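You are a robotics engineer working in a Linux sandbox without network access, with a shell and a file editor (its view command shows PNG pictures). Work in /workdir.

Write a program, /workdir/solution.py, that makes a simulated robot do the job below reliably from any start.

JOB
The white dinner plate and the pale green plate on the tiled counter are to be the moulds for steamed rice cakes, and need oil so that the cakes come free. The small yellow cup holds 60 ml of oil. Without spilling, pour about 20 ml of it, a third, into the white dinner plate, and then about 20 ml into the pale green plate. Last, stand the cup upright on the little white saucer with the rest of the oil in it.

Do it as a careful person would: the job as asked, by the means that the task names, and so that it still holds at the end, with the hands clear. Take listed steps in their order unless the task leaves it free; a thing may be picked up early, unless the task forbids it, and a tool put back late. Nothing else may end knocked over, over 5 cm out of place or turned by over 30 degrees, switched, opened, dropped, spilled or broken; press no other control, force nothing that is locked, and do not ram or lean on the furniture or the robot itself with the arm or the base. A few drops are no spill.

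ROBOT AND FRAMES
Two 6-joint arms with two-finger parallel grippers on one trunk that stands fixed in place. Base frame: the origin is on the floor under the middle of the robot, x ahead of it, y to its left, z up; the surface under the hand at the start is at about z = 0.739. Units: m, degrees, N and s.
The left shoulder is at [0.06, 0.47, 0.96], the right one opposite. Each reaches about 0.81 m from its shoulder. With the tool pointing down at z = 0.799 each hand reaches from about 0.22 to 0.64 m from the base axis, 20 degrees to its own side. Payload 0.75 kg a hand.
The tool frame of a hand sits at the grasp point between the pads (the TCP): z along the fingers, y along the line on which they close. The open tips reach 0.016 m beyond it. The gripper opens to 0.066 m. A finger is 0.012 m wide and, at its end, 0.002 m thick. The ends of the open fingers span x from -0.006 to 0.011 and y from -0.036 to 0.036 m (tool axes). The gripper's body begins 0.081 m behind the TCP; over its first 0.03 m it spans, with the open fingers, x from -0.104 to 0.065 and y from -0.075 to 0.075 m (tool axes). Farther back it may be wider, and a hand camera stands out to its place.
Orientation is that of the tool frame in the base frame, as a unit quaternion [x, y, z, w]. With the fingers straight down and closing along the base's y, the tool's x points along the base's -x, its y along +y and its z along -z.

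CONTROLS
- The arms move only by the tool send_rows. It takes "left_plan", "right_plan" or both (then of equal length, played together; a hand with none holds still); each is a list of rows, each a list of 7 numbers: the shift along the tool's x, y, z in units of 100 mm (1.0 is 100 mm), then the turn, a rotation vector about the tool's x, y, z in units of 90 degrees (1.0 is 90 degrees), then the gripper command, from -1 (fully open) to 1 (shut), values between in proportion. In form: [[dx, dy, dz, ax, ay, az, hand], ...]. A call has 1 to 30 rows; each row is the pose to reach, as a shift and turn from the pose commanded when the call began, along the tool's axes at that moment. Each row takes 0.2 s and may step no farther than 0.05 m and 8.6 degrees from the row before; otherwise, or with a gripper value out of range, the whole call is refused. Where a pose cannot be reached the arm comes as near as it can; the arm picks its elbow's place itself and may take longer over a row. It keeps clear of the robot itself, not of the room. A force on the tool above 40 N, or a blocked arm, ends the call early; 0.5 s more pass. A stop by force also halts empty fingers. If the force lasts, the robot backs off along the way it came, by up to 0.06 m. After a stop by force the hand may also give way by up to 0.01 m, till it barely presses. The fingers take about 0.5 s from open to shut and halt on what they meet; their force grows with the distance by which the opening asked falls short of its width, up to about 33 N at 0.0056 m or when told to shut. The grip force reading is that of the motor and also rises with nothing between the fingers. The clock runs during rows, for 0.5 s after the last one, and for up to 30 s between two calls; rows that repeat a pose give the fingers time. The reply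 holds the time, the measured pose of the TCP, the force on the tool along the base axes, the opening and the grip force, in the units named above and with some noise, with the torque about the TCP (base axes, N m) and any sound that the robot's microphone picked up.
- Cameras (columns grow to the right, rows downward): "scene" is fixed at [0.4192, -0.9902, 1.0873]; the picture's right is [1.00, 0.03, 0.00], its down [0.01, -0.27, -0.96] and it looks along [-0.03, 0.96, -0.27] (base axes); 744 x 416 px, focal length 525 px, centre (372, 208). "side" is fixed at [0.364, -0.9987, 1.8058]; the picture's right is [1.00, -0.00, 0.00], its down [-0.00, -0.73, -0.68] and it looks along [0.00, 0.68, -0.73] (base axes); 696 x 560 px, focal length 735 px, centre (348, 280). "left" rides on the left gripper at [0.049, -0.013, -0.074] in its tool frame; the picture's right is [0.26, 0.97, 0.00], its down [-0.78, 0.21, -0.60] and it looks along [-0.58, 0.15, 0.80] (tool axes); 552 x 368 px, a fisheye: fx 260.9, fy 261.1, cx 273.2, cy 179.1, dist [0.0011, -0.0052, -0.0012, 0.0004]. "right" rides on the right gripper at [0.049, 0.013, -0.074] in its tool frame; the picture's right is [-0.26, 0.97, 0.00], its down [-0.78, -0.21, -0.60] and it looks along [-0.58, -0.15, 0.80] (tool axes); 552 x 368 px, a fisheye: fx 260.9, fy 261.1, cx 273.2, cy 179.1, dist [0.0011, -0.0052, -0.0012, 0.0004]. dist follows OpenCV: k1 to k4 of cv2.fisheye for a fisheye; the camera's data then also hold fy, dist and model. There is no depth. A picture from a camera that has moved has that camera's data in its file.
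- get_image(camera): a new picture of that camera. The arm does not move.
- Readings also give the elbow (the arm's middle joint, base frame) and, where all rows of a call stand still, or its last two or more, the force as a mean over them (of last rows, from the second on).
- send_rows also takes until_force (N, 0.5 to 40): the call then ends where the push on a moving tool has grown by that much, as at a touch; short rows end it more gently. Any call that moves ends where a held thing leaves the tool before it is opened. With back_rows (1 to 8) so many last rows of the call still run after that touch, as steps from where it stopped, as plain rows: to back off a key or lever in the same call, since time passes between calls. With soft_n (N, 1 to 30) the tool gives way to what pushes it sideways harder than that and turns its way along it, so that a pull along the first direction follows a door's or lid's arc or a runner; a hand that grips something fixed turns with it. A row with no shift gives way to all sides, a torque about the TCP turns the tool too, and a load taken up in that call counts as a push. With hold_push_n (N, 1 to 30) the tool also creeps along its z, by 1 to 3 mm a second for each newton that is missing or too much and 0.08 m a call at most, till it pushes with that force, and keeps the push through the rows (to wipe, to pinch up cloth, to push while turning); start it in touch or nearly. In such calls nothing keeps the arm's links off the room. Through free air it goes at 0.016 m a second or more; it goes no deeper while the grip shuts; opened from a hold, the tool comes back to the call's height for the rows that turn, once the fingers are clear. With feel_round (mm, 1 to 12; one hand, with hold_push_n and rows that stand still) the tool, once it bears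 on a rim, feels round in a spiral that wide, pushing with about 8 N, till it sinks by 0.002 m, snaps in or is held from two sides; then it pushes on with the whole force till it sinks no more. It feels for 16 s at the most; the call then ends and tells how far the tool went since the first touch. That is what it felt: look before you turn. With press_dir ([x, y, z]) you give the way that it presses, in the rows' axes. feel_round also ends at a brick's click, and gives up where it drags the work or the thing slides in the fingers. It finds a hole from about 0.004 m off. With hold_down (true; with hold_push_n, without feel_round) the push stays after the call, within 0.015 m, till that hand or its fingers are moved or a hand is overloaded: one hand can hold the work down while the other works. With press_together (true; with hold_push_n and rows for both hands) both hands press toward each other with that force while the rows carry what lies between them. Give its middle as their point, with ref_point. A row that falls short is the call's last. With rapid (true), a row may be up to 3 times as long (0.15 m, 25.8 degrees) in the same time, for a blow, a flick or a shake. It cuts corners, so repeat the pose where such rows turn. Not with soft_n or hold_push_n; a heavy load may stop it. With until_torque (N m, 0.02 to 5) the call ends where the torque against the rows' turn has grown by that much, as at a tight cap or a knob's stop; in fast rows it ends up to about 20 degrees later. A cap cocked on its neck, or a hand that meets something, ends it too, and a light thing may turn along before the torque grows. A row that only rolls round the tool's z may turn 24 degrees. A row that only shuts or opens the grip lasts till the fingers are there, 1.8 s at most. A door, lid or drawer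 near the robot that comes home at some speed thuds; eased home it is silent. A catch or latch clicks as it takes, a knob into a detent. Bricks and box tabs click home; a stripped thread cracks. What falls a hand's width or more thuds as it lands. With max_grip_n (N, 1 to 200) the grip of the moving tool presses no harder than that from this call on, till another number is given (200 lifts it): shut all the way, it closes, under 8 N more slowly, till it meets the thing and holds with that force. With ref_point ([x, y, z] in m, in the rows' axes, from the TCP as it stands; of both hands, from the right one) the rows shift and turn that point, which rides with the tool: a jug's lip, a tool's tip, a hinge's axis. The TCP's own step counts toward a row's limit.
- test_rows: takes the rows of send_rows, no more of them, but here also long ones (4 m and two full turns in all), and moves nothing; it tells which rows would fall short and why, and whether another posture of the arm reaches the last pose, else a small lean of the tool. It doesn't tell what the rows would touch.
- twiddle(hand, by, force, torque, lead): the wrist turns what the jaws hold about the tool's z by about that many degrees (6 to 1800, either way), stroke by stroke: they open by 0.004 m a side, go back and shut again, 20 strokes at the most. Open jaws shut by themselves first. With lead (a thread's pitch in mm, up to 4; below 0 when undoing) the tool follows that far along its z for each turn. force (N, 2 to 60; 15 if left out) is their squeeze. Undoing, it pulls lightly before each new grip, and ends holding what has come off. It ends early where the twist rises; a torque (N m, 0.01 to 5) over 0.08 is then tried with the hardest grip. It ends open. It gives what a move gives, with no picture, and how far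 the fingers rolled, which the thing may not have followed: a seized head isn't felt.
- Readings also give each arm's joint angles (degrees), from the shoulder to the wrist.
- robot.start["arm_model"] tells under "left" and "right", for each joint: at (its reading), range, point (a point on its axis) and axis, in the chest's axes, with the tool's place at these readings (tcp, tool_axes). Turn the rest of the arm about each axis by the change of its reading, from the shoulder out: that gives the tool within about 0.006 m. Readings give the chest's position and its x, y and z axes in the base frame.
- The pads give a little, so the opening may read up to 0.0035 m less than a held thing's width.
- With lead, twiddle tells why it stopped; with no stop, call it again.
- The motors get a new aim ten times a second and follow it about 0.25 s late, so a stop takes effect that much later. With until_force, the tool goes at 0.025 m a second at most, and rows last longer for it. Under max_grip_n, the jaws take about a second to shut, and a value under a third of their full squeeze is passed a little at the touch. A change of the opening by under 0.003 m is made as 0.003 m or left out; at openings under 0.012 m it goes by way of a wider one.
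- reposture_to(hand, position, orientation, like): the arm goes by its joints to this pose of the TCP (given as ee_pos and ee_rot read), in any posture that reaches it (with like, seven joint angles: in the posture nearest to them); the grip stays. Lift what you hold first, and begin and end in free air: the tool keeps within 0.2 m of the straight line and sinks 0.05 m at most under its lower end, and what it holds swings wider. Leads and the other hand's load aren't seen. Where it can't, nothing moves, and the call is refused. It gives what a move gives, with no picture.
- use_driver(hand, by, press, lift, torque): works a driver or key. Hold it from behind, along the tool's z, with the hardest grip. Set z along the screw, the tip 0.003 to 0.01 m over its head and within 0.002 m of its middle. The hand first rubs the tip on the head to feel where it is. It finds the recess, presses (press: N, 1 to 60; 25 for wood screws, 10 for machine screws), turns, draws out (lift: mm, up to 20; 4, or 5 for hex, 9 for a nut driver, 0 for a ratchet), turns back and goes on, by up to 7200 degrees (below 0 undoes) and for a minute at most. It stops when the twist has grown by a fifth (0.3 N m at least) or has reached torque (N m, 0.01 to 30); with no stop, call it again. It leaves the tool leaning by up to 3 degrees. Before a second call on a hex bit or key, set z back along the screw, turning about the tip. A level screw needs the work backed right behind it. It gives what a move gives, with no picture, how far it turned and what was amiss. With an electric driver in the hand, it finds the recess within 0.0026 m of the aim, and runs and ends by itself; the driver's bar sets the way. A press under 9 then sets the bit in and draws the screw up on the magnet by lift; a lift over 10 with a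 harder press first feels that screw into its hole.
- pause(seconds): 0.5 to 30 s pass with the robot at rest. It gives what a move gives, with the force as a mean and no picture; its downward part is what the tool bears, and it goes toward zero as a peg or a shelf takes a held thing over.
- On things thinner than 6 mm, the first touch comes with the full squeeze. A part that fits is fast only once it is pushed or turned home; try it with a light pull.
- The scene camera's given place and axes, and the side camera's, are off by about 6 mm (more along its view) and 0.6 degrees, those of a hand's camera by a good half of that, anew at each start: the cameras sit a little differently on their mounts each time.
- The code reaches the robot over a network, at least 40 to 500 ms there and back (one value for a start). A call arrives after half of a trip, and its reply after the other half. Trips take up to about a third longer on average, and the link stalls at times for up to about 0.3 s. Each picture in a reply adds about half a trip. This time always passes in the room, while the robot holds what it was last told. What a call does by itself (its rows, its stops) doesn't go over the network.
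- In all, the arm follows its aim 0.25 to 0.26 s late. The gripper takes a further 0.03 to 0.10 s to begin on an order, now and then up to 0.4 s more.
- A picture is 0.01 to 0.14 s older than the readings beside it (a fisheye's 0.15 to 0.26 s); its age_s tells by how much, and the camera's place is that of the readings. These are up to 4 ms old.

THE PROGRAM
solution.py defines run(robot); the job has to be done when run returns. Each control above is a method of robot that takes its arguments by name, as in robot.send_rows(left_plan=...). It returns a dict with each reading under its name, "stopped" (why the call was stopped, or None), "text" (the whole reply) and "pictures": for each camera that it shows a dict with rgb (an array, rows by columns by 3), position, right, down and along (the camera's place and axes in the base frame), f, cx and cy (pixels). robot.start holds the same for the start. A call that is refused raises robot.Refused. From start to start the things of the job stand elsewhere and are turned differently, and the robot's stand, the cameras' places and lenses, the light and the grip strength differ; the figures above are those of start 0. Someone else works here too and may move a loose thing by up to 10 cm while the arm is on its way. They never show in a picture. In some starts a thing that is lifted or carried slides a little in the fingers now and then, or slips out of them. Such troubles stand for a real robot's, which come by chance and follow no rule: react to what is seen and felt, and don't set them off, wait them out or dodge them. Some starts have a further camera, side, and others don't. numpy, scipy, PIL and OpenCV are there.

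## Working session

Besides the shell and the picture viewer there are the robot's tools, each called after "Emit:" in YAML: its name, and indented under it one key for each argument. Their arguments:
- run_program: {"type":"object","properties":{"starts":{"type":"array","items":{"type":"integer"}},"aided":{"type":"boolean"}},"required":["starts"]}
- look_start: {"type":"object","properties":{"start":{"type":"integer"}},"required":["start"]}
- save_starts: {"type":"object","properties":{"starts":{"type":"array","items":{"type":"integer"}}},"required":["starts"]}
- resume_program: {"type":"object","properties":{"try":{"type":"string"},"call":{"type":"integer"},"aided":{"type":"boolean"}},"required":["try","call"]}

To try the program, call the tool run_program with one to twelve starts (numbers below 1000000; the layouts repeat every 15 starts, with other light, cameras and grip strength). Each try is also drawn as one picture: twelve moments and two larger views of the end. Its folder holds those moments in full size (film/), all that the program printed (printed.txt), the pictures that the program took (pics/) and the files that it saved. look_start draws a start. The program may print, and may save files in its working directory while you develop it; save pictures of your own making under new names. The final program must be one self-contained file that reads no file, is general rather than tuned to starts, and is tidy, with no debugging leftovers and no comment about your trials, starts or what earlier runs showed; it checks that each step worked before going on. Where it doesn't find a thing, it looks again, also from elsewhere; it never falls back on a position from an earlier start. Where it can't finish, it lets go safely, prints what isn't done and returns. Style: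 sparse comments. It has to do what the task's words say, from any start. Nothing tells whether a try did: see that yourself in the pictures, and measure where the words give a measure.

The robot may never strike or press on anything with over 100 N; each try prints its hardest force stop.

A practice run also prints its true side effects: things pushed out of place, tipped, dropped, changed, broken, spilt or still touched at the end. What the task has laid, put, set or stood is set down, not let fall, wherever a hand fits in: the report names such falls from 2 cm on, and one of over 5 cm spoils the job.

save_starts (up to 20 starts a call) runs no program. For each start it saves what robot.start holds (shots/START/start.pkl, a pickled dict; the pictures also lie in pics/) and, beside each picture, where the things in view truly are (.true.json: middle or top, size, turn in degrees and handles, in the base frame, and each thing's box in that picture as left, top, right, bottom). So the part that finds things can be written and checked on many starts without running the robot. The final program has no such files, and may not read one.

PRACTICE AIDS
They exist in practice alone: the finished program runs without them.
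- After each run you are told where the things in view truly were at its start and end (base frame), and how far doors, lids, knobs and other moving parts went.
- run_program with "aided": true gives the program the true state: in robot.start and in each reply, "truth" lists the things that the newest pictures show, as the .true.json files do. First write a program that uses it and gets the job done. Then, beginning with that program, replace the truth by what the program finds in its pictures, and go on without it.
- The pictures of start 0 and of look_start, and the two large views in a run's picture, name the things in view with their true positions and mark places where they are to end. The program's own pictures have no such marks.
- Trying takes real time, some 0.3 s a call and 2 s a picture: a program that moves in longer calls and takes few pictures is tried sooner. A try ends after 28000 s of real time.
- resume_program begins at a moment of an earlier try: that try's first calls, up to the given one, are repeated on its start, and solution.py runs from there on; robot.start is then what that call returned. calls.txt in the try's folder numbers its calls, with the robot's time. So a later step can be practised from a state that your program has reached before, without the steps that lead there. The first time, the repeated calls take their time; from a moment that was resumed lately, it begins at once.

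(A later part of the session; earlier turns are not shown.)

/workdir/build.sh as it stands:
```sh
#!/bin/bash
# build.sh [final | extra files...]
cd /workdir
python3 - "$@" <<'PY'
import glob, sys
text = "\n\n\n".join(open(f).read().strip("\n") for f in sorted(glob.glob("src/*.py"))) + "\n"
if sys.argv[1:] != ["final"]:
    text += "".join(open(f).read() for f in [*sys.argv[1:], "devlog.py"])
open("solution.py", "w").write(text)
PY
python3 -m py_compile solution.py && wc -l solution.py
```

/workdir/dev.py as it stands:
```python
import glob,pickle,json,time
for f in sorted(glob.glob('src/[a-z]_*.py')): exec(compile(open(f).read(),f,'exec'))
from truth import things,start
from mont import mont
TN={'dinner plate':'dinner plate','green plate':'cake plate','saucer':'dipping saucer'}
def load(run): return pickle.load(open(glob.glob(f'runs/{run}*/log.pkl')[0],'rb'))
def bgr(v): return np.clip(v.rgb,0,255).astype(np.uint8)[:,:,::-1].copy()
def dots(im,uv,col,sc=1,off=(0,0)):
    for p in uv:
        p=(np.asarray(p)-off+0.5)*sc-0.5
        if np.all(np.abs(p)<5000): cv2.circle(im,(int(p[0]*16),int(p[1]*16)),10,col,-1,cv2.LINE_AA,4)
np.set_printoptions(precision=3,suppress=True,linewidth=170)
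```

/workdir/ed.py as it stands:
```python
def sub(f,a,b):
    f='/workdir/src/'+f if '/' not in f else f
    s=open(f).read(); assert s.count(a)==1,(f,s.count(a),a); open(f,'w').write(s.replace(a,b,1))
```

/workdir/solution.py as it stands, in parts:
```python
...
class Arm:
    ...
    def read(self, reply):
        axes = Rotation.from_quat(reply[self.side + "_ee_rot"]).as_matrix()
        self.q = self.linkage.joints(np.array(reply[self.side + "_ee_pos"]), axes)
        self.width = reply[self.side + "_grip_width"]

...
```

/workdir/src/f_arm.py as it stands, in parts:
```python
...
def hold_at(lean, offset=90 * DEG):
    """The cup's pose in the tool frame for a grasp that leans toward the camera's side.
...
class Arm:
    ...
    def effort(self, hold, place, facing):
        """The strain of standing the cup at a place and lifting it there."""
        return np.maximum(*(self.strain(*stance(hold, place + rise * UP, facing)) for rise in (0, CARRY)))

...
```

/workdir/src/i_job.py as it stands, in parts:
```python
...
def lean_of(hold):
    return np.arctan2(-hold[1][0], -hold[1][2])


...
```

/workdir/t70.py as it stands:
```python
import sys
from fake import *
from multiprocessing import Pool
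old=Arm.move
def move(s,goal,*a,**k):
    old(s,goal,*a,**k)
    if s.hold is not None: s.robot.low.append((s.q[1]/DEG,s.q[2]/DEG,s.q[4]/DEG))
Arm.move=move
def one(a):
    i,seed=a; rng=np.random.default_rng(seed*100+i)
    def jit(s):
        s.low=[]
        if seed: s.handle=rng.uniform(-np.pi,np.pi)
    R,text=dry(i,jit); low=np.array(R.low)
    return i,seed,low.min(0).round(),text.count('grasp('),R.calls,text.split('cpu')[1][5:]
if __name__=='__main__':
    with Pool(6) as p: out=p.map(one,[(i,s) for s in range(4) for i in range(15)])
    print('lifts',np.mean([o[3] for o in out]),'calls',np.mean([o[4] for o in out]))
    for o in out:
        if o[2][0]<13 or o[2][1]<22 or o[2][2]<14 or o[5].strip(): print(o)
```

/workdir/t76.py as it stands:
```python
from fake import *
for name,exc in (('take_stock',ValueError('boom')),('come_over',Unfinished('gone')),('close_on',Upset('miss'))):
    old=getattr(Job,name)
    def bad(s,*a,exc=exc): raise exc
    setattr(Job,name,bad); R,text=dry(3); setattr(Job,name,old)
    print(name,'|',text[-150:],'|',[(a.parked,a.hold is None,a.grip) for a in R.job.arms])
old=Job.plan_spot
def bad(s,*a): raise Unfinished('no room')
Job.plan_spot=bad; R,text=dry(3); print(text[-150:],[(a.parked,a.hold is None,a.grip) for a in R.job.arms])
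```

```bash
cd /workdir && timeout 400 python3 t70.py 2>&1 | tail -8 | cut -c1-200; timeout 200 python3 t76.py 2>&1 | cut -c1-60,150-260
```

```text
    with Pool(6) as p: out=p.map(one,[(i,s) for s in range(4) for i in range(15)])
                           ~~~~~^^^^^^^^^^^^^^^^^^^^^^^^^^^^^^^^^^^^^^^^^^^^^^^^^^
    return self._map_async(func, iterable, mapstar, chunksize).get()
           ~~~~~~~~~~~~~~~~~~~~~~~~~~~~~~~~~~~~~~~~~~~~~~~~~~~~~~~^^
    raise self._value
ValueError: zero-size array to reduction operation minimum which has no identity
take_stock | 000 c0.0) | rows 139 calls 23 bend 57 jump 10 c Reason: boom. | [(True, True, -1.0), (True, True, -1.0)]
come_over | 000 c0.0) | rows 139 calls 23 bend 57 jump 10 cpReason: gone. | [(True, True, -1.0), (True, True, -1.0)]
close_on | 130 c0.0) | rows 194 calls 35 bend 66 jump 10 cpueason: miss. | [(True, True, -1.0), (True, True, -1.0)]
l8 o130 c0.0) pour(r f-70 c0.0) | rows 299 calls 59 bend 45 . [(True, True, -1.0), (True, True, -1.0)]
```

```bash
cd /workdir && cat t70.py; timeout 400 python3 t70.py 2>&1 | head -30 | cut -c1-200
```

```text
import sys
from fake import *
from multiprocessing import Pool
old=Arm.move
def move(s,goal,*a,**k):
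    old(s,goal,*a,**k)
    if s.hold is not None: s.robot.low.append((s.q[1]/DEG,s.q[2]/DEG,s.q[4]/DEG))
Arm.move=move
def one(a):
    i,seed=a; rng=np.random.default_rng(seed*100+i)
    def jit(s):
        s.low=[]
        if seed: s.handle=rng.uniform(-np.pi,np.pi)
    R,text=dry(i,jit); low=np.array(R.low)
    return i,seed,low.min(0).round(),text.count('grasp('),R.calls,text.split('cpu')[1][5:]
if __name__=='__main__':
    with Pool(6) as p: out=p.map(one,[(i,s) for s in range(4) for i in range(15)])
    print('lifts',np.mean([o[3] for o in out]),'calls',np.mean([o[4] for o in out]))
    for o in out:
        if o[2][0]<13 or o[2][1]<22 or o[2][2]<14 or o[5].strip(): print(o)
multiprocessing.pool.RemoteTraceback: 
"""
Traceback (most recent call last):
  File "/workdir/t70.py", line 15, in one
    return i,seed,low.min(0).round(),text.count('grasp('),R.calls,text.split('cpu')[1][5:]
                  ~~~~~~~^^^
ValueError: zero-size array to reduction operation minimum which has no identity
"""

The above exception was the direct cause of the following exception:

Traceback (most recent call last):
  File "/workdir/t70.py", line 17, in <module>
    with Pool(6) as p: out=p.map(one,[(i,s) for s in range(4) for i in range(15)])
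                           ~~~~~^^^^^^^^^^^^^^^^^^^^^^^^^^^^^^^^^^^^^^^^^^^^^^^^^^
ValueError: zero-size array to reduction operation minimum which has no identity
```

```bash
cd /workdir && sed -i 's/low=np.array(R.low)/low=np.array(R.low or [(0,0,0)])/; s/text.split(.cpu.)\[1\]\[5:\]/text.split("cpu")[1][5:]+(text[:300] if not R.low else "")/' t70.py && timeout 400 python3 t70.py 2>&1 | head -12 | cut -c1-600; cat fake.py | head -90
```

```text
lifts 3.1666666666666665 calls 124.66666666666667
(2, 0, array([0, 0, 0]), 0, 10, ' Not done: oil in the dinner plate, oil in the green plate, the cup on the saucer. Reason: the cup is not to be seen standing upright. | rows 87 calls 10 bend 81 jump 10 cpu 2.2  Not done: oil in the dinner plate, oil in the green plate, the cup on the saucer. Reason: the cup is not to be seen standing upright.')
"""Kinematic dry run of the planner: perception replaced by the truth."""
import sys,io,contextlib,os
from dev import *
import dev
G=vars(dev)
class Fake:
    class Refused(Exception): pass
    def __init__(s,i,jitter=None):
        s.start=start(i); th=things(i); s.t=0; s.rows=0; s.calls=0
        s.pos={n:np.array([*th[m]['centre'][:2],0.]) for n,m in {**TN,'cup':'small cup'}.items()}
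        s.handle=th['small cup']['yaw']*DEG; s.front=0.35 if i==6 else 0.30
        s.pos['cup']-=.019*heading(s.handle)
        if jitter is not None: jitter(s)
        s.K={h:Linkage(s.start['arm_model'][h],np.array([0,0,.96])) for h in('left','right')}
        s.P={h:(np.array(s.start[h+'_ee_pos']),Rotation.from_quat(s.start[h+'_ee_rot']).as_matrix()) for h in s.K}
        s.w={h:.066 for h in s.K}; s.minbend=99; s.maxjump=0; s.viol=[]
    def reply(s):
        r={'stopped':None}
        for h,(p,R) in s.P.items():
            p=p.copy(); arm=[a for a in s.job.arms if a.side==h][0]
            if arm.hold is not None: p[2]+=max(0.794-(p+R@arm.hold[0])[2],0)
            r.update({h+'_ee_pos':p,h+'_ee_rot':Rotation.from_matrix(R).as_quat(),h+'_grip_width':s.w[h]})
        return r
    def pause(s,seconds): s.t+=seconds; return s.reply()
    def send_rows(s,**kw):
        s.calls+=1
        for h in s.K:
            rows=kw.get(h+'_plan')
            if not rows: continue
            assert len(rows)<=30
            p0,R0=s.P[h]
            for r in rows:
                p,R=p0+R0@np.array(r[:3])/10,R0@turn(np.array(r[3:6])*np.pi/2)
                assert np.linalg.norm(p-s.P[h][0])<=.05 and np.linalg.norm(rotvec_of(R.T@s.P[h][1]))<=8.6*DEG
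                q=s.K[h].joints(p,R)/DEG; s.minbend=min(s.minbend,q[4]); s.maxjump=max(s.maxjump,np.abs(q-s.K[h].joints(*s.P[h])/DEG).max())
                if q[1]<9 or q[2]<3 or q[2]>166 or abs(q[3])>174 or abs(q[5])>174 or q[4]>126: s.viol.append(np.round(q))
                s.P[h]=p,R; s.w[h]=.066 if r[6]<-.9 else .049
            s.t+=.5+.2*len(rows); s.rows+=len(rows)
        return s.reply()
def dry(i,jitter=None):
    R=Fake(i,jitter); out=[]
    class J(Job):
        def __init__(s,robot):
            super().__init__(robot); R.job=s; s.true_oil=60.
            G['LAG']*=0; Arm.lag=lambda s,q:np.zeros((2,6))
        def look(s,arm,picture=None):
            class V: pass
            v=V(); v.arm=arm; v.q=arm.q; arm.aim(v); return v
        def sight_dish(s,view,name): s.chart.put(name,R.pos[name]); return s.chart.place(name)
        def sight_cup(s,view):
            if 'cup' not in s.chart.known: s.chart.put('cup',R.pos['cup']); s.handle=R.handle
            return s.chart.place('cup')
        def cup_in_hand(s,view,hold): return hold
        def gauge(s,arm): return s.true_oil
        def tip(s,arm,plate,facing,tilt):
            super().tip(arm,plate,facing,tilt); s.true_oil-=20; out.append(f'pour({arm.side[0]} f{facing/DEG:.0f} c{s.goal_costs(arm,arm.hold,PLATES[int(s.true_oil<30)]).min():.1f})')
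        def close_on(s,arm,hold,place,facing):
            out.append(f'grasp({arm.side[0]} l{lean_of(hold)/DEG:.0f} o{wrap(s.handle-facing)/DEG:.0f} c{arm.effort(hold,place,facing):.1f})'); super().close_on(arm,hold,place,facing)
        def set_down(s,arm,place,facing):
            out.append(f'set({place[0]:.3f},{place[1]:.3f} c{arm.effort(arm.hold,place,facing):.1f})'); super().set_down(arm,place,facing)
    G['counter_front']=lambda v:R.front
    old=G['Job']; G['Job']=J; f=io.StringIO(); t=time.time()
    try:
        with contextlib.redirect_stdout(f): run(R)
    finally: G['Job']=old
    return R,f"{' '.join(out)} | rows {R.rows} calls {R.calls} bend {R.minbend:.0f} jump {R.maxjump:.0f} cpu {time.time()-t:.1f} {R.viol[:1] or ''} {f.getvalue().strip()}"
if __name__=='__main__':
    for i in range(15): print(i,dry(i)[1])
```

```bash
cd /workdir && cat src/i_job.py
```

```text
FACINGS = np.arange(-180, 180, 10) * DEG
LEANS = np.array([-25, -18, -12, -6, 0, 4, 8, 12, 16, 20, 24, 28, 32, 36, 40, 45]) * DEG
OFFSETS = np.array([-55, -50, -45, -35, -20, 0, 20, 35, 45, 50, 55, 130, 140, 155, 180, 205, 220, 230]) * DEG
# Places of the right hand from which to look: position, bearing of the view, lean. The first is its rest.
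LOOKOUTS = [((0.38, -0.37, 1.04), 80, -10), ((0.34, -0.22, 1.00), 55, -10), ((0.33, -0.12, 1.00), 0, 0),
            ((0.44, -0.05, 1.00), 85, -10), ((0.32, -0.22, 0.98), -15, 5)]


def lean_of(hold):
    return np.arctan2(-hold[1][0], -hold[1][2])


def depth_of(hold):
    return (hold[0] - PINCH) @ hold[1]


def is_shallow(hold):
    return depth_of(hold) < 0.6 * GRASP_DEPTH


def has_shifted(before, after):
    return depth_of(before) - depth_of(after) > 0.004 or angle_between(before[1], after[1]) > 9 * DEG


def slipped(hold, angle, slide):
    """A hold after the cup has slid out and pivoted between the pads."""
    pivot = turn((0, angle, 0))
    return PINCH + pivot @ (hold[0] - slide * hold[1] - PINCH), pivot @ hold[1]


def use_cost(lean, offsets, goal):
    """How ill a hold suits its use; offsets are those of the handle from the tool's x."""
    if goal not in PLATES:
        return 0.5 * (lean / (30 * DEG)) ** 2
    barred = (np.abs(wrap(offsets)) > 137 * DEG) | (not -14 * DEG < lean < 16 * DEG)
    return np.where(barred, np.inf, 0.3 * ((lean - 3 * DEG) / (10 * DEG)) ** 2)


def grasp_cost(lean, offsets, goal):
    """A pinch close beside the handle is best: the cup is then balanced on it and stays upright if it slides."""
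    behind = np.cos(offsets) < 0
    askew = np.abs(wrap(offsets + np.pi * behind))
    widest = np.where(behind, 51, 56) * DEG - 0.6 * np.maximum(np.where(behind, -lean, lean), 0)
    imbalance = np.minimum((5.5 - askew / (10 * DEG)) ** 2, 5) * (0.1 if goal == "saucer" else 1)
    return np.where(askew < widest, imbalance, np.inf) + use_cost(lean, offsets, goal)


class Job:
    """The steps of the job, and what is known of the things and the oil."""

    def __init__(self, robot):
        self.robot = robot
        self.chart = Chart()
        self.arms = [Arm(robot, side, self.chart.errors(side)) for side in ("right", "left")]
        self.unchecked_mounts = set(self.arms)
        self.overviews = []
        self.handle = None
        self.oil = self.share = self.last_tip = None
        self.poured = dict.fromkeys(PLATES, 0.0)
        self.tilt_error = dict.fromkeys(self.arms, 1.5 * DEG)

    def holder(self):
        return next((arm for arm in self.arms if arm.hold is not None), None)

    def look(self, arm, picture=None):
        view = arm.look(picture)
        self.chart.drift(arm.side)
        if arm in self.unchecked_mounts and arm.grip == OPEN and self.chart.enter_fingertips(view):
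            self.unchecked_mounts.remove(arm)
        return view

    def sight_dish(self, view, name):
        """Find a dish, near its last place if it has one; gives the middle of its rim."""
        known, place = name in self.chart.known, self.chart.place(name)
        regions = [(place, (0.025, 0.025), 2), (place, (0.14, 0.14), 2)] if known else [((0.5, 0), (0.22, 0.44), 4)]
        guesses = [middle for region in regions for middle in dish_candidates(view, name, *region)] + [place] * known
        fits = [fit_dish(view, name, middle) for middle in guesses]
        for dish in sorted(fits, key=lambda dish: -dish["seen"] * dish["fits"] ** 4):
            if is_dish(dish, known and np.linalg.norm(dish["middle"] - place) < 0.035):
                middle = self.chart.enter_point(view, name, dish["middle"], dish["cover"])
                if middle is not None:
                    return middle
        return None

    def sight_cup(self, view):
        """Find the cup where it stands, and its handle; gives the middle of its rim."""
        guesses = yellow_places(view)[:2]
        if "cup" in self.chart.known and np.linalg.norm(self.chart.place("cup") - view.position) < 0.25:
            guesses.insert(0, self.chart.place("cup"))
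        for guess in guesses:
            cup = track_cup(view, [(guess, UP)], 0.024)
            if not is_cup(cup) or angle_between(cup["axis"], UP) > 15 * DEG:
                continue
            votes, outward = handle_votes(view, cup)
            ray, axis = cup["middle"] - view.position, cup["axis"] @ view.axes
            middle, distance = ray @ view.axes, np.linalg.norm(ray)
            if self.chart.enter_point(view, "cup", cup["middle"], cup["cover"]) is None:
                continue
            if distance < 0.25 and self.chart.heights["cup"] < COUNTER + CUP_HEIGHT + 0.001:
                self.chart.enter_up(view, view.axes @ axis, 2 * DEG)
            if self.handle is not None:
                votes = votes + np.maximum(outward @ heading(self.handle), 0) ** 30
            if votes.max() > 2 or distance < 0.25:
                self.handle = bearing(outward[votes.argmax()])
            return view.position + view.axes @ middle
        return None

    def glimpse_cup(self, view):
        """Place the cup by its colour alone; tells whether it shows."""
        places = yellow_places(view)
        if places and ("cup" not in self.chart.known or np.linalg.norm(places[0] - self.chart.place("cup")) > 0.04):
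            self.chart.put("cup", places[0])
        return bool(places)

    def overview(self, arm, names, picture=None):
        """Take a picture and give those of the things that it shows."""
        view = self.look(arm, picture)
        self.overviews.append(view)
        found = {name for name in DISHES if name in names and self.sight_dish(view, name) is not None}
        if "cup" in names and (self.sight_cup(view) is not None or self.glimpse_cup(view)):
            found.add("cup")
        return found

    def go_to_lookout(self, arm, number):
        position, towards, lean = LOOKOUTS[number]
        mirror = 1 if arm.side == "right" else -1
        place = np.array(position) * (1, mirror, 1)
        if number or not arm.parked:
            arm.move(stance(hold_at(lean * DEG), place, mirror * towards * DEG + np.pi))
        arm.parked = number == 0

    def park(self, arm):
        if arm.hold is None:
            self.go_to_lookout(arm, 0)

    def make_room(self, arm):
        self.park(self.arms[arm is self.arms[0]])

    def search(self, names):
        """Look from one place after another till these things are seen."""
        missing = set(names)
        for number in range(len(LOOKOUTS)):
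            for arm in self.arms:
                self.make_room(arm)
                self.go_to_lookout(arm, number)
                missing -= self.overview(arm, missing)
                if not missing:
                    return
            self.chart.known -= missing
        raise Unfinished(f"the {' and the '.join(sorted(missing))} could not be found")

    def survey(self):
        for arm in self.arms:
            self.overview(arm, THINGS, self.robot.start["pictures"].get(arm.side))
        for arm in self.arms:
            self.park(arm)
        for arm in self.arms:
            self.overview(arm, THINGS)
        if len(self.chart.known) < len(THINGS):
            self.search(set(THINGS) - self.chart.known)

    def room(self, places):
        """How much room the cup has to spare toward the dishes and the counter's front edge."""
        for view in self.overviews:
            view.arm.aim(view)
        return np.minimum(self.clearance(places), places[:, 0] - counter_front(self.overviews[:6])) - 0.045

    def spots(self):
        """Places on the bare counter where the cup may stand, and how near each is to trouble."""
        x, y = np.meshgrid(np.arange(0.3, 0.505, 0.015), np.arange(-0.18, 0.185, 0.015))
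        places = np.column_stack([x.ravel(), y.ravel(), np.full(x.size, COUNTER + CUP_HEIGHT)])
        room = self.room(places)
        return places[room > 0], 2 * np.clip(1 - room[room > 0] / 0.035, 0, 1) ** 2

    def clearance(self, points):
        return np.min([np.linalg.norm((points - self.chart.place(name))[..., :2], axis=-1) - radius
                       for name, (radius, _) in DISHES.items()], 0)

    def seat(self):
        """Where the rim of the cup will be on the saucer."""
        return flat(self.chart.place("saucer")) + (COUNTER + DISH_FLOOR + CUP_HEIGHT) * UP

    def goal_costs(self, arm, hold, goal):
        """For each facing, the cost of using this hold at a dish."""
        if goal == "saucer":
            return arm.effort(hold, self.seat(), FACINGS)
        plate = self.chart.place(goal)
        strain = np.max([arm.strain(*pouring(hold, plate, FACINGS, tilt * DEG)) for tilt in range(0, 70, 8)], 0)
        # The hand comes down low beside the plate; the front and middle of the counter have room for it.
        hand = plate - 0.15 * heading(FACINGS)
        return strain + np.sum(np.clip((np.abs(hand[:, :2]) - (0.41, abs(plate[1]))) / (0.06, 0.12), 0, None) ** 2, 1)

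    def grasp_costs(self, arm, places, handles, goal, onward):
        """Costs by lean, place and offset of taking the cup there; onward(hold) is the cost of what follows."""
        costs = np.full((len(LEANS), len(places), len(OFFSETS)), np.inf)
        for row, lean in zip(costs, LEANS):
            cost = grasp_cost(lean, OFFSETS, goal)
            if np.isfinite(cost.min()):
                cost = cost + onward(hold_at(lean))
            if np.isfinite(cost.min()):
                row[:] = cost + arm.effort(hold_at(lean), places[:, None], handles[:, None] - OFFSETS)
        return costs

    def direct_costs(self, arm, places, handles, goal):
        return self.grasp_costs(arm, places, handles, goal, lambda hold: self.goal_costs(arm, hold, goal).min())

    def gap(self, places):
        """How far places are from the farther shoulder."""
        return np.max([np.linalg.norm((places - arm.linkage.shoulder)[:, :2], axis=1) for arm in self.arms], 0)

    def plan_grasp(self, goal):
        """The arm, hold and facing for the cup: one that serves the goal, or else one to bring it nearer."""
        place = self.chart.place("cup")[None]
        handle = np.array([np.pi if self.handle is None else self.handle])
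        spots, risk = self.spots()
        between = spots[np.argsort(self.gap(spots) + 0.02 * risk)[:12], None]
        costs = np.array([[self.direct_costs(arm, place, handle, goal),
                           2.5 + self.grasp_costs(arm, place, handle, None,
                                                  lambda hold: arm.effort(hold, between, FACINGS).min(initial=np.inf))]
                          for arm in self.arms])
        if not np.isfinite(costs.min()):
            raise Unfinished("the cup is out of reach")
        number, _, lean, _, offset = np.unravel_index(costs.argmin(), costs.shape)
        return self.arms[number], hold_at(LEANS[lean], OFFSETS[offset]), handle[0] - OFFSETS[offset]

    def plan_spot(self, arm, goal):
        """Where and how to set the cup down so that a hand can take it again for the goal."""
        spots, risk = self.spots()
        handles = FACINGS + arm.offset
        crowded = self.clearance(spots[:, None] + 0.058 * heading(handles)) < 0.02
        costs = np.where(crowded, np.inf, arm.effort(arm.hold, spots[:, None], FACINGS) + risk[:, None])
        costs += 0.05 * (1 - np.cos(FACINGS - arm.facing()))
        spot, facing = np.nonzero(np.isfinite(costs))
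        if len(spot) == 0:
            raise Unfinished("there is no room on the counter for the cup")
        onward = 10 + 50 * self.gap(spots[spot])
        for taker in self.arms if goal else ():
            onward = np.minimum(onward, self.direct_costs(taker, spots[spot], handles[facing], goal).min((0, 2)))
        best = np.argmin(costs[spot, facing] + onward)
        return spots[spot[best]], FACINGS[facing[best]]

    def hold_serves(self, arm, goal):
        return np.isfinite(self.goal_costs(arm, arm.hold, goal).min() + use_cost(lean_of(arm.hold), arm.offset, goal))

    def take(self, goal):
        """Get the cup into a hand that can bring it to this dish, by way of the counter where need be."""
        for _ in range(10):
            if not any(np.isfinite(self.goal_costs(arm, hold_at(lean), goal).min() + use_cost(lean, 0.0, goal))
                       for arm in self.arms for lean in LEANS):
                raise Unfinished(f"the {goal} is out of reach")
            arm = self.holder()
            if arm is None:
                self.pick_up(goal)
            elif self.hold_serves(arm, goal):
                return arm
            else:
                self.put_aside(arm, goal)
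        raise Unfinished(f"no hand could take the cup for the {goal}")

    def pick_up(self, goal):
        for _ in range(6):
            arm, hold, facing = self.plan_grasp(goal)
            place = planned = self.chart.place("cup")
            offset = None if self.handle is None else self.handle - facing
            self.make_room(arm)
            for height in (0.10, 0.05):
                arm.move(backed_off(stance(hold, place + 0.3 * (height - 0.05) * heading(facing), facing), height))
                view = self.look(arm)
                place = self.sight_cup(view)
                if (place is None or offset is None or np.linalg.norm(place - planned) > 0.03
                        or abs(wrap(self.handle - facing - offset)) > 11 * DEG):
                    break
                facing = self.handle - offset
                if not np.isfinite(arm.effort(hold, place, facing)):
                    break
            else:
                return self.close_on(arm, hold, place, facing)
            if height < 0.10:
                arm.move(backed_off(arm.pose(), 0.05))
            if place is None:
                self.glimpse_cup(view)
                if np.linalg.norm(self.chart.place("cup") - planned) < 0.04:
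                    self.search(["cup"])
        raise Unfinished("the cup is not to be seen standing upright")

    def close_on(self, arm, hold, place, facing):
        for tolerance in (0.004, 0.004, 0.006):
            arm.move(backed_off(stance(hold, place, facing), 0.006), 0.06)
            arm.wait(1.0)
            position, axes = arm.pose()
            seen = self.cup_in_hand(self.look(arm), ((place - position) @ axes, UP @ axes))
            if seen is None or np.linalg.norm(seen[0] - hold[0]) > 0.02:
                raise Upset("the cup is not between the fingers")
            place = position + axes @ seen[0]
            arm.creep(place - axes @ hold[0])
            position, axes = arm.pose()
            if np.abs((place - position) @ axes - hold[0]).max() < tolerance:
                break
            arm.move(backed_off(stance(hold, place, facing), 0.03), 0.06)
        else:
            raise Upset("the fingers could not be set round the cup")
        arm.set_grip(FIRM, max_grip_n=3)
        arm.set_grip(FIRM, max_grip_n=30)
        if not LEAST_WIDTH < arm.width < 0.054:
            raise Upset("the fingers missed the cup")
        position, axes = arm.pose()
        arm.hold, arm.offset = ((place - position) @ axes * (1, 0, 1), UP @ axes), wrap(self.handle - facing)
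        self.chart.heights["cup"], arm.snug_width = COUNTER + CUP_HEIGHT, arm.width
        # If the cup stays behind, the unloaded arm rises higher than told.
        arm.move(stance(arm.hold, place + (CARRY - 0.006) * UP, facing), 0.07)
        self.watch(arm)

    def cup_in_hand(self, view, hold):
        """The cup's pose in the tool frame, sought near a guess and then wherever it may have slipped."""
        position, axes = view.tool

        def sought(angles, slides):
            holds = [slipped(hold, angle * DEG, slide) for slide in slides for angle in angles]
            return track_cup(view, [(position + axes @ middle, axes @ axis) for middle, axis in holds], 0.012)

        def in_tool(cup):
            return (cup["middle"] - position) @ axes, cup["axis"] @ axes

        near = sought((0, -6, 6), (0,))
        if is_cup(near) and not has_shifted(hold, in_tool(near)):
            return in_tool(near)
        found = [cup for cup in (near, sought(range(-32, 33, 8), (0, 0.012, 0.024))) if cup is not None]
        if not found:
            return None
        # Looking straight into the cup, the camera sees only its rim, which is found even at a wrong tilt.
        for _ in range(2):
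            middle = max(found, key=lambda cup: cup["score"])["middle"]
            found += [fit_cup(view, (middle, axes @ slipped(hold, angle * DEG, 0)[1])) for angle in range(-42, 43, 6)]
        best = max(filter(is_cup, found), key=lambda cup: cup["score"], default=None)
        return best and in_tool(best)

    def watch(self, arm):
        """See how the cup now sits in the fingers; right it if it leans, and stand it down if the hold is unsafe."""
        view, before = self.look(arm), arm.hold
        arm.hold = self.cup_in_hand(view, before) or slipped(before, 0, arm.felt_slide())
        arm.snug_width = arm.width
        arm.aim(view)
        if angle_between(view.held[1], UP) > (35 if is_shallow(arm.hold) else 6) * DEG:
            arm.move(stance(arm.hold, view.held[0], arm.facing()))
        brimming = self.last_tip is None and (self.oil or FULL_ML) > 0.85 * FULL_ML
        if is_shallow(arm.hold) or (brimming and has_shifted(before, arm.hold)):
            for name in DISHES:
                self.sight_dish(view, name)
            self.rest(arm)
            raise Upset("the cup slid down in the fingers")
        return view

    def carry(self, arm, goal):
        """Carry the cup in stages, each too short to drag it over and spill it if it slides down to the counter."""
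        stride = min(0.85 * CUP_HEIGHT * np.sin(tilt_leaving(self.oil or FULL_ML)), 0.03)
        (position, axes), hold = arm.pose(), arm.hold
        lack = COUNTER + CUP_HEIGHT + CARRY - (position + axes @ hold[0])[2]
        start = position + max(lack, 0) * UP, axes
        # The hand turns on the way, before it or after it, whichever suits the joints.
        corners = [(at[0] + (at[1] - like[1]) @ hold[0], like[1]) for at, like in ((start, goal), (goal, start))]
        ways = [arm.stages(start, goal, stride)]
        ways += [arm.stages(start, via, stride) + arm.stages(via, goal, stride) for via in corners]
        way = min(ways, key=lambda way: min(max(arm.strain(*pose) for pose in way), 10) + 0.1 * len(way))
        for pose in [start] * int(lack > 0.003) + way:
            arm.move(pose, 0.03 if pose is start else None)
            if arm.felt_slide() > 0.004 or -0.03 < self.clearance(pose[0] + pose[1] @ hold[0]) < 0.03 + stride:
                self.watch(arm)
                if has_shifted(hold, arm.hold):
                    raise Upset("the cup slid in the fingers")

    def put_aside(self, arm, goal):
        self.make_room(arm)
        self.overview(self.arms[arm is self.arms[0]], DISHES)
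        for _ in range(3):
            place, facing = self.plan_spot(arm, goal)
            self.carry(arm, stance(arm.hold, place + CARRY * UP, facing))
            view = self.watch(arm)
            for name in DISHES:
                self.sight_dish(view, name)
            if self.clearance(place) > 0.036:
                return self.set_down(arm, place, facing)
        raise Upset("the dishes leave no room for the cup")

    def set_down(self, arm, place, facing):
        self.lower(arm, *stance(arm.hold, place, facing))
        self.leave(arm, place[2])

    def rest(self, arm):
        """Stand a cup that has slid in the fingers on the nearest level place, without turning the hand."""
        position, axes = arm.pose()
        middle = position + axes @ arm.hold[0]
        shifts = (np.arange(0, 0.1, 0.005)[:, None, None] * heading(FACINGS)).reshape(-1, 3)
        feet = middle - CUP_HEIGHT * axes @ arm.hold[1] + shifts
        in_dish = np.any([np.linalg.norm((feet - self.chart.place(name))[:, :2], axis=1) < 0.55 * radius - 0.02
                          for name, (radius, _) in DISHES.items()], 0)
        handles = feet + 0.05 * heading(arm.facing() + arm.offset)
        on_counter = (self.room(feet) > -0.005) & (self.clearance(handles) > 0.008)
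        costs = np.linalg.norm(shifts, axis=1) + 0.003 * np.minimum(arm.strain(position + shifts, axes), 10)
        best = np.argmin(costs + ~(in_dish | on_counter))
        height = COUNTER + DISH_FLOOR * in_dish[best] + CUP_HEIGHT
        if shifts[best].any():
            for shift in (0, shifts[best]):
                arm.move((position + shift + 0.006 * UP, axes), 0.05)
        self.lower(arm, position + shifts[best] + (height - middle[2]) * UP, axes)
        # A leaning cup would rock if let go, so the eased fingers slide down it and guide its rim over its foot.
        arm.set_grip(FIRM, max_grip_n=2)
        arm.hold = self.cup_in_hand(self.look(arm), arm.hold) or arm.hold
        position, axes = arm.pose()
        lean = flat(axes @ arm.hold[1])
        arm.move((position - CUP_HEIGHT * lean - min(np.linalg.norm(lean), 0.3) * 0.05 * UP, axes), 0.015, learn=False)
        self.leave(arm, height)

    def lower(self, arm, position, axes):
        """Lower the cup toward a pose till it sinks no more."""
        heights = [arm.pose()[0][2] - position[2]]
        for rise in np.arange(np.clip(heights[0], 0, 0.014), -0.03, -0.004):
            arm.move((position + rise * UP, axes), 0.015 if heights[1:] else 0.04, learn=False)
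            heights.append(arm.pose()[0][2] - position[2])
            # An arm that has not begun to sink may only be held by its own friction.
            pressed = heights[-1] - rise > (0.004 if heights[0] - heights[-1] > 0.004 else 0.016)
            if len(heights) > 3 and heights[-3] - heights[-1] < 0.003 and pressed and rise < 0:
                return arm.relax()
        raise Upset("the cup met nothing to stand on")

    def leave(self, arm, height):
        position, axes = arm.pose()
        self.chart.put("cup", position + axes @ arm.hold[0])
        self.chart.heights["cup"], self.handle = height, arm.facing() + arm.offset
        self.let_go(arm)

    def let_go(self, arm):
        """Ease the grip, open and draw back."""
        arm.hold = None
        if arm.grip == FIRM:
            arm.set_grip(FIRM, max_grip_n=2)
        arm.set_grip(OPEN)
        if arm.pose()[0][2] < COUNTER + 0.12:
            arm.move(backed_off(arm.pose(), 0.085), 0.1)

    def gauge(self, arm):
        """The oil in the held cup, in millilitres, or None."""
        readings = []
        for _ in range(4):
            view = self.watch(arm)
            depth = oil_depth(view, view.held)
            if depth is not None and oil_under(depth) < (self.oil or np.inf) + 3:
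                readings.append(oil_under(depth))
            if len(readings) > 1 and abs(readings[-1] - readings[-2]) < 1.5:
                return np.mean(readings[-2:])
        return np.median(readings) if readings else None

    def take_stock(self, arm):
        """Gauge the oil; what has gone in the last tip is in that plate, and shows how true the tilt was."""
        left = self.gauge(arm)
        if self.last_tip:
            tipper, hold, plate, aim = self.last_tip
            left = left or aim
            if arm is tipper and angle_between(hold[1], arm.hold[1]) < 1.5 * DEG:
                self.tilt_error[arm] += np.clip(tilt_leaving(aim) - tilt_leaving(left), -3 * DEG, 3 * DEG)
            self.poured[plate] += self.oil - left
        self.oil, self.last_tip = left or self.oil or FULL_ML, None
        self.share = self.share or (PORTION_ML + self.oil / 3) / 2

    def come_over(self, dish):
        """Bring the cup over a dish that is seen to be there; gives the arm, its facing and the dish's middle."""
        stayed = False
        for _ in range(6):
            arm = self.take(dish)
            self.make_room(arm)
            best = np.argmin(self.goal_costs(arm, arm.hold, dish) + 0.05 * (1 - np.cos(FACINGS - arm.facing())))
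            facing, planned = FACINGS[best], self.chart.place(dish)
            self.carry(arm, pouring(arm.hold, planned, facing, 0.0) if dish in PLATES
                       else stance(arm.hold, self.seat() + (CARRY - 0.005) * UP, facing))
            middle = self.sight_dish(self.watch(arm), dish)
            if np.isinf(self.goal_costs(arm, arm.hold, dish)[best]):
                continue
            if middle is None and stayed:
                return arm, facing, planned
            if middle is None:
                self.put_aside(arm, dish)
                self.search([dish])
                stayed = np.linalg.norm(self.chart.place(dish) - planned) < 0.015
            elif np.linalg.norm(flat(middle - planned)) < 0.02:
                return arm, facing, middle
        raise Unfinished(f"the cup could not be brought over the {dish}")

    def tip(self, arm, plate, facing, tilt):
        """Tip the cup over a plate, let the oil run, and set it upright again."""
        arm.move(pouring(arm.hold, plate, facing, 0.0))
        onset = min(tilt_leaving(self.oil), tilt) - 3 * DEG
        times = np.cumsum([0, onset / (20 * DEG), (tilt - onset) / (10 * DEG)])
        tilts = np.interp(ramp(times[-1], 0.5) * times[-1], times, (0, onset, tilt))
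        arm.follow([pouring(arm.hold, plate, facing, angle) for angle in tilts])
        arm.wait(3.0)
        arm.follow([pouring(arm.hold, plate, facing, tilt * (1 - share)) for share in ramp(tilt / (28 * DEG), 0.5)])
        # The film on the cup's wall has to run back before the oil is gauged.
        arm.wait(8.0)

    def pour(self, plate):
        for _ in range(6):
            self.take_stock(self.take(plate))
            owed = self.share - self.poured[plate]
            if owed < 1.6:
                return
            aim = self.oil - owed
            if aim < 5:
                raise Unfinished("too little oil is left in the cup")
            arm, facing, _ = self.come_over(plate)
            self.last_tip = arm, arm.hold, plate, aim
            self.tip(arm, self.chart.place(plate), facing, tilt_leaving(aim) + self.tilt_error[arm])
        raise Unfinished(f"too little oil ran into the {plate}")

    def stand_on_saucer(self):
        arm, facing, middle = self.come_over("saucer")
        # The handle reaches over the saucer's rim, so the cup stands a little off the middle.
        self.set_down(arm, flat(middle) + self.seat()[2] * UP - 0.008 * heading(facing + arm.offset), facing)
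        for _ in range(3):
            view = self.look(arm)
            place = self.sight_cup(view)
            self.sight_dish(view, "saucer")
            if place is not None and np.linalg.norm(flat(place - self.chart.place("saucer"))) < 0.028:
                return
            arm.move(backed_off(arm.pose(), 0.02))
        raise Upset("the cup does not stand on the saucer")

    def regain(self):
        """After a mishap, bring the hands to where a step can begin."""
        for arm in self.arms:
            position, axes = arm.pose()
            if arm.hold is not None:
                place = position + axes @ arm.hold[0]
                arm.move(stance(arm.hold, flat(place) + max(place[2], COUNTER + CUP_HEIGHT + CARRY) * UP, arm.facing()))
                self.watch(arm)
            elif not arm.parked:
                if arm.grip == FIRM:
                    self.chart.put("cup", position)
                    self.handle = None
                self.let_go(arm)

    def persist(self, step, *arguments):
        for attempt in range(8):
            try:
                if attempt:
                    self.regain()
                return step(*arguments)
            except Upset as upset:
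                trouble = upset
        raise Unfinished(str(trouble))

    def withdraw(self):
        """Leave the cup standing and take both hands away."""
        self.regain()
        if self.holder():
            try:
                self.put_aside(self.holder(), None)
            except Unfinished:
                self.rest(self.holder())
        for arm in self.arms:
            self.park(arm)


def run(robot):
    job = Job(robot)
    steps = [("finding the things", job.survey), ("oil in the dinner plate", job.pour, "dinner plate"),
             ("oil in the green plate", job.pour, "green plate"), ("the cup on the saucer", job.stand_on_saucer)]
    try:
        while steps:
            job.persist(*steps[0][1:])
            steps.pop(0)
    except Exception as trouble:
        print(f"Not done: {', '.join(step[0] for step in steps)}. Reason: {trouble}.")
    try:
        job.persist(job.withdraw)
    except Exception as trouble:
        print(f"The hands could not be taken clear: {trouble}.")
```

```bash
cd /workdir && grep -n "hold_at\|GRASP_DEPTH\|PINCH" src/*.py && cat t70.py && diff <(cat src_old10/*.py) <(cat src/*.py)
```

```text
src/a_head.py:30:PINCH = np.array([0.0025, 0.0, 0.010])
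src/a_head.py:36:GRASP_DEPTH = 0.028
src/f_arm.py:18:def hold_at(lean, offset=90 * DEG):
src/f_arm.py:25:    return PINCH + (GRASP_DEPTH + 0.004 * abs(axis[0])) * axis + aside, axis
src/i_job.py:16:    return (hold[0] - PINCH) @ hold[1]
src/i_job.py:20:    return depth_of(hold) < 0.6 * GRASP_DEPTH
src/i_job.py:30:    return PINCH + pivot @ (hold[0] - slide * hold[1] - PINCH), pivot @ hold[1]
src/i_job.py:131:            arm.move(stance(hold_at(lean * DEG), place, mirror * towards * DEG + np.pi))
src/i_job.py:201:                cost = cost + onward(hold_at(lean))
src/i_job.py:203:                row[:] = cost + arm.effort(hold_at(lean), places[:, None], handles[:, None] - OFFSETS)
src/i_job.py:226:        return self.arms[number], hold_at(LEANS[lean], OFFSETS[offset]), handle[0] - OFFSETS[offset]
src/i_job.py:250:            if not any(np.isfinite(self.goal_costs(arm, hold_at(lean), goal).min() + use_cost(lean, 0.0, goal))
import sys
from fake import *
from multiprocessing import Pool
old=Arm.move
def move(s,goal,*a,**k):
    old(s,goal,*a,**k)
    if s.hold is not None: s.robot.low.append((s.q[1]/DEG,s.q[2]/DEG,s.q[4]/DEG))
Arm.move=move
def one(a):
    i,seed=a; rng=np.random.default_rng(seed*100+i)
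    def jit(s):
        s.low=[]
        if seed: s.handle=rng.uniform(-np.pi,np.pi)
    R,text=dry(i,jit); low=np.array(R.low or [(0,0,0)])
    return i,seed,low.min(0).round(),text.count('grasp('),R.calls,text.split("cpu")[1][5:]+(text[:300] if not R.low else "")
if __name__=='__main__':
    with Pool(6) as p: out=p.map(one,[(i,s) for s in range(4) for i in range(15)])
    print('lifts',np.mean([o[3] for o in out]),'calls',np.mean([o[4] for o in out]))
    for o in out:
        if o[2][0]<13 or o[2][1]<22 or o[2][2]<14 or o[5].strip(): print(o)
30c30
< PINCH = np.array([0.004, 0.0, 0.010])
---
> PINCH = np.array([0.0025, 0.0, 0.010])
530,531c530,534
< def hold_at(lean):
<     """The cup's pose in the tool frame for a grasp that leans toward the camera's side."""
---
> def hold_at(lean, offset=90 * DEG):
>     """The cup's pose in the tool frame for a grasp that leans toward the camera's side.
> 
>     The handle, at that offset from the tool's x, draws the centre of mass its way, and the pads follow it.
>     """
533c536,537
<     return PINCH + (GRASP_DEPTH - 0.007 * abs(axis[0])) * axis, axis
---
>     aside = 0.004 * np.clip(np.cos(offset), -0.65, 0.65) * np.cross((0, 1, 0), axis)
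>     return PINCH + (GRASP_DEPTH + 0.004 * abs(axis[0])) * axis + aside, axis
1098c1102
<         return self.arms[number], hold_at(LEANS[lean]), handle[0] - OFFSETS[offset]
---
>         return self.arms[number], hold_at(LEANS[lean], OFFSETS[offset]), handle[0] - OFFSETS[offset]
1190c1194,1195
<         for angles, slides in (((0, -6, 6), (0,)), (range(-24, 25, 8), (0, 0.012, 0.024))):
---
> 
>         def sought(angles, slides):
1192,1195c1197,1213
<             cup = track_cup(view, [(position + axes @ middle, axes @ axis) for middle, axis in holds], 0.012)
<             if is_cup(cup):
<                 return (cup["middle"] - position) @ axes, cup["axis"] @ axes
<         return None
---
>             return track_cup(view, [(position + axes @ middle, axes @ axis) for middle, axis in holds], 0.012)
> 
>         def in_tool(cup):
>             return (cup["middle"] - position) @ axes, cup["axis"] @ axes
> 
>         near = sought((0, -6, 6), (0,))
>         if is_cup(near) and not has_shifted(hold, in_tool(near)):
>             return in_tool(near)
>         found = [cup for cup in (near, sought(range(-32, 33, 8), (0, 0.012, 0.024))) if cup is not None]
>         if not found:
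>             return None
>         # Looking straight into the cup, the camera sees only its rim, which is found even at a wrong tilt.
>         for _ in range(2):
>             middle = max(found, key=lambda cup: cup["score"])["middle"]
>             found += [fit_cup(view, (middle, axes @ slipped(hold, angle * DEG, 0)[1])) for angle in range(-42, 43, 6)]
>         best = max(filter(is_cup, found), key=lambda cup: cup["score"], default=None)
>         return best and in_tool(best)
```

```bash
cd /workdir && sed -n 1,140p src/f_arm.py
```

```text
LIMITS = np.array([[-170, 170], [12, 160], [22, 155], [-165, 165], [14, 120], [-165, 165]]) * DEG
EASE = np.array([10, 10, 25, 30, 16, 30]) * DEG
ROW_TIME = 0.2
# How far each joint trails its command when it moves backward and forward.
LAG = np.array([[-0.15, -0.5, -0.4, -0.3, -0.4, -0.2], [0.15, 1.25, 0.4, 0.3, 0.2, 0.2]]) * DEG


class Unfinished(Exception):
    """The job cannot be carried on."""


class Upset(Exception):
    """A step went wrong and has to be begun again."""


def hold_at(lean, offset=90 * DEG):
    """The cup's pose in the tool frame for a grasp that leans toward the camera's side.

    The handle, at that offset from the tool's x, draws the centre of mass its way, and the pads follow it.
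    """
    axis = np.array([-np.sin(lean), 0.0, -np.cos(lean)])
    aside = 0.004 * np.clip(np.cos(offset), -0.65, 0.65) * np.cross((0, 1, 0), axis)
    return PINCH + (GRASP_DEPTH + 0.004 * abs(axis[0])) * axis + aside, axis


def stance(hold, place, facing, tilt=0.0):
    """Tool poses with the held cup's rim at place, the tool's x along facing, and the cup tipped away from it."""
    middle, axis = hold
    side = unit(np.cross(axis, [1.0, 0.0, 0.0]))
    tilt = np.asarray(tilt)[..., None]
    top, level = np.broadcast_arrays(UP * np.cos(tilt) - heading(facing) * np.sin(tilt), heading(facing + np.pi / 2))
    axes = np.stack([np.cross(level, top), level, top], -1) @ np.array([np.cross(side, axis), side, axis])
    return place - axes @ middle, axes


def backed_off(pose, height):
    """A pose drawn back along the fingers till it is so much higher."""
    position, axes = pose
    return position + axes[:, 2] * height / min(axes[2, 2], -0.7), axes


def ramp(seconds, ease):
    """Shares of a way for each row, with a gentle start and end."""
    total = seconds + ease if seconds > ease else 2 * np.sqrt(seconds * ease)
    count = max(int(np.ceil(total / ROW_TIME)), 2)
    time = (np.arange(count) + 0.5) * ROW_TIME
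    speed = np.minimum(np.minimum(time, time[::-1]), ease)
    return np.cumsum(speed) / speed.sum()


class Arm:
    """One arm with its camera. Its poses are corrected by errors: six joint offsets, the camera's shift and turn."""

    def __init__(self, robot, side, errors):
        self.robot, self.side, self.errors = robot, side, errors
        self.linkage = Linkage(robot.start["arm_model"][side], np.array(robot.start["chest position"]))
        self.read(robot.start)
        self.snug_width = self.width
        self.command = self.q.copy()
        self.grip = OPEN
        self.hold = self.offset = None
        self.parked = False
        self.learnt_lag = np.zeros((2, 6))
        view = View(robot.start["pictures"][side])
        position, axes = self.linkage.pose(self.q)
        self.gain = view.gain
        self.mount = axes.T @ (view.position - position), axes.T @ view.axes

    def read(self, reply):
        axes = Rotation.from_quat(reply[self.side + "_ee_rot"]).as_matrix()
        self.q = self.linkage.joints(np.array(reply[self.side + "_ee_pos"]), axes)
        self.width = reply[self.side + "_grip_width"]

    def pose(self):
        return self.linkage.pose(self.q + self.errors[:6])

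    def facing(self):
        return bearing(self.pose()[1][:, 1]) + np.pi / 2

    def joints(self, position, axes):
        return self.linkage.joints(position, axes) - self.errors[:6]

    def look(self, picture=None):
        view = View(picture or self.robot.get_image(camera=self.side)["pictures"][self.side], self.gain)
        axes = view.axes @ self.mount[1].T
        view.arm, view.q = self, self.linkage.joints(view.position - axes @ self.mount[0], axes)
        self.aim(view)
        return view

    def aim(self, view):
        """Set a view's camera by the errors as now known."""
        view.tool = position, axes = self.linkage.pose(view.q + self.errors[:6])
        view.position = position + axes @ (self.mount[0] + self.errors[6:9])
        view.axes = axes @ turn(self.errors[9:12]) @ self.mount[1]
        if self.hold is not None:
            view.held = position + axes @ self.hold[0], axes @ self.hold[1]

    def strain(self, position, axes):
        """A cost that grows near the joints' limits and is infinite beyond them."""
        q = self.joints(position, axes)
        room = np.minimum(q - LIMITS[:, 0], LIMITS[:, 1] - q) / EASE
        return np.where(room.min(-1) > 0, np.sum(np.clip(1 - room, 0, 1) ** 2, -1), np.inf)

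    def effort(self, hold, place, facing):
        """The strain of standing the cup at a place and lifting it there."""
        return np.maximum(*(self.strain(*stance(hold, place + rise * UP, facing)) for rise in (0, CARRY)))

    def inward(self, place):
        return bearing(place - self.linkage.shoulder) + np.pi

    def within_reach(self, position, axes):
        wrist = position - self.linkage.hand * axes[:, 2] - self.linkage.shoulder
        most = np.sqrt((self.linkage.upper + self.linkage.fore - 0.004) ** 2 - wrist[2] ** 2)
        return position - unit(flat(wrist)) * max(np.linalg.norm(wrist[:2]) - most, 0), axes

    def send(self, path, **options):
        """Play joint commands as rows."""
        position, axes = self.linkage.pose(self.command)
        rows = []
        for q in path:
            goal = self.linkage.pose(q)
            rows.append([*(axes.T @ (goal[0] - position) * 10), *(rotvec_of(axes.T @ goal[1]) * 2 / np.pi), self.grip])
        reply = self.robot.send_rows(**{self.side + "_plan": np.array(rows).tolist()}, **options)
        self.read(reply)
        self.command = path[-1]
        trouble = reply["stopped"] or next((key for key in reply if "out of reach" in key), None)
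        if trouble:
            self.command = self.q.copy()
        self.check_hold()
        if trouble:
            raise Upset(f"the {self.side} arm was stopped ({trouble})")

    def check_hold(self):
        if self.hold is not None and self.width < LEAST_WIDTH:
            self.hold = None
            raise Upset("the cup slipped out of the fingers")

    def felt_slide(self):
```

```bash
cd /workdir && python3 - <<'E'
from ed import sub
sub('i_job.py',"if not np.isfinite(arm.effort(hold, place, facing)):","if not np.isfinite(arm.effort(hold_at(lean_of(hold)), place, facing)):")
E
./build.sh final && time python3 t70.py
```

```text
1452 solution.py
lifts 3.216666666666667 calls 126.56666666666666
(2, 0, array([14., 21., 23.]), 3, 124, ' ')
real	1m13.856s
user	2m22.910s
sys	0m2.819s
```

```bash
cd /workdir && cp solution.py final_039.py && cp -r src src_old11 && awk 'length>122' solution.py | wc -l && python3 -c "import ast;ast.parse(open('solution.py').read())"
```

```text
0
```

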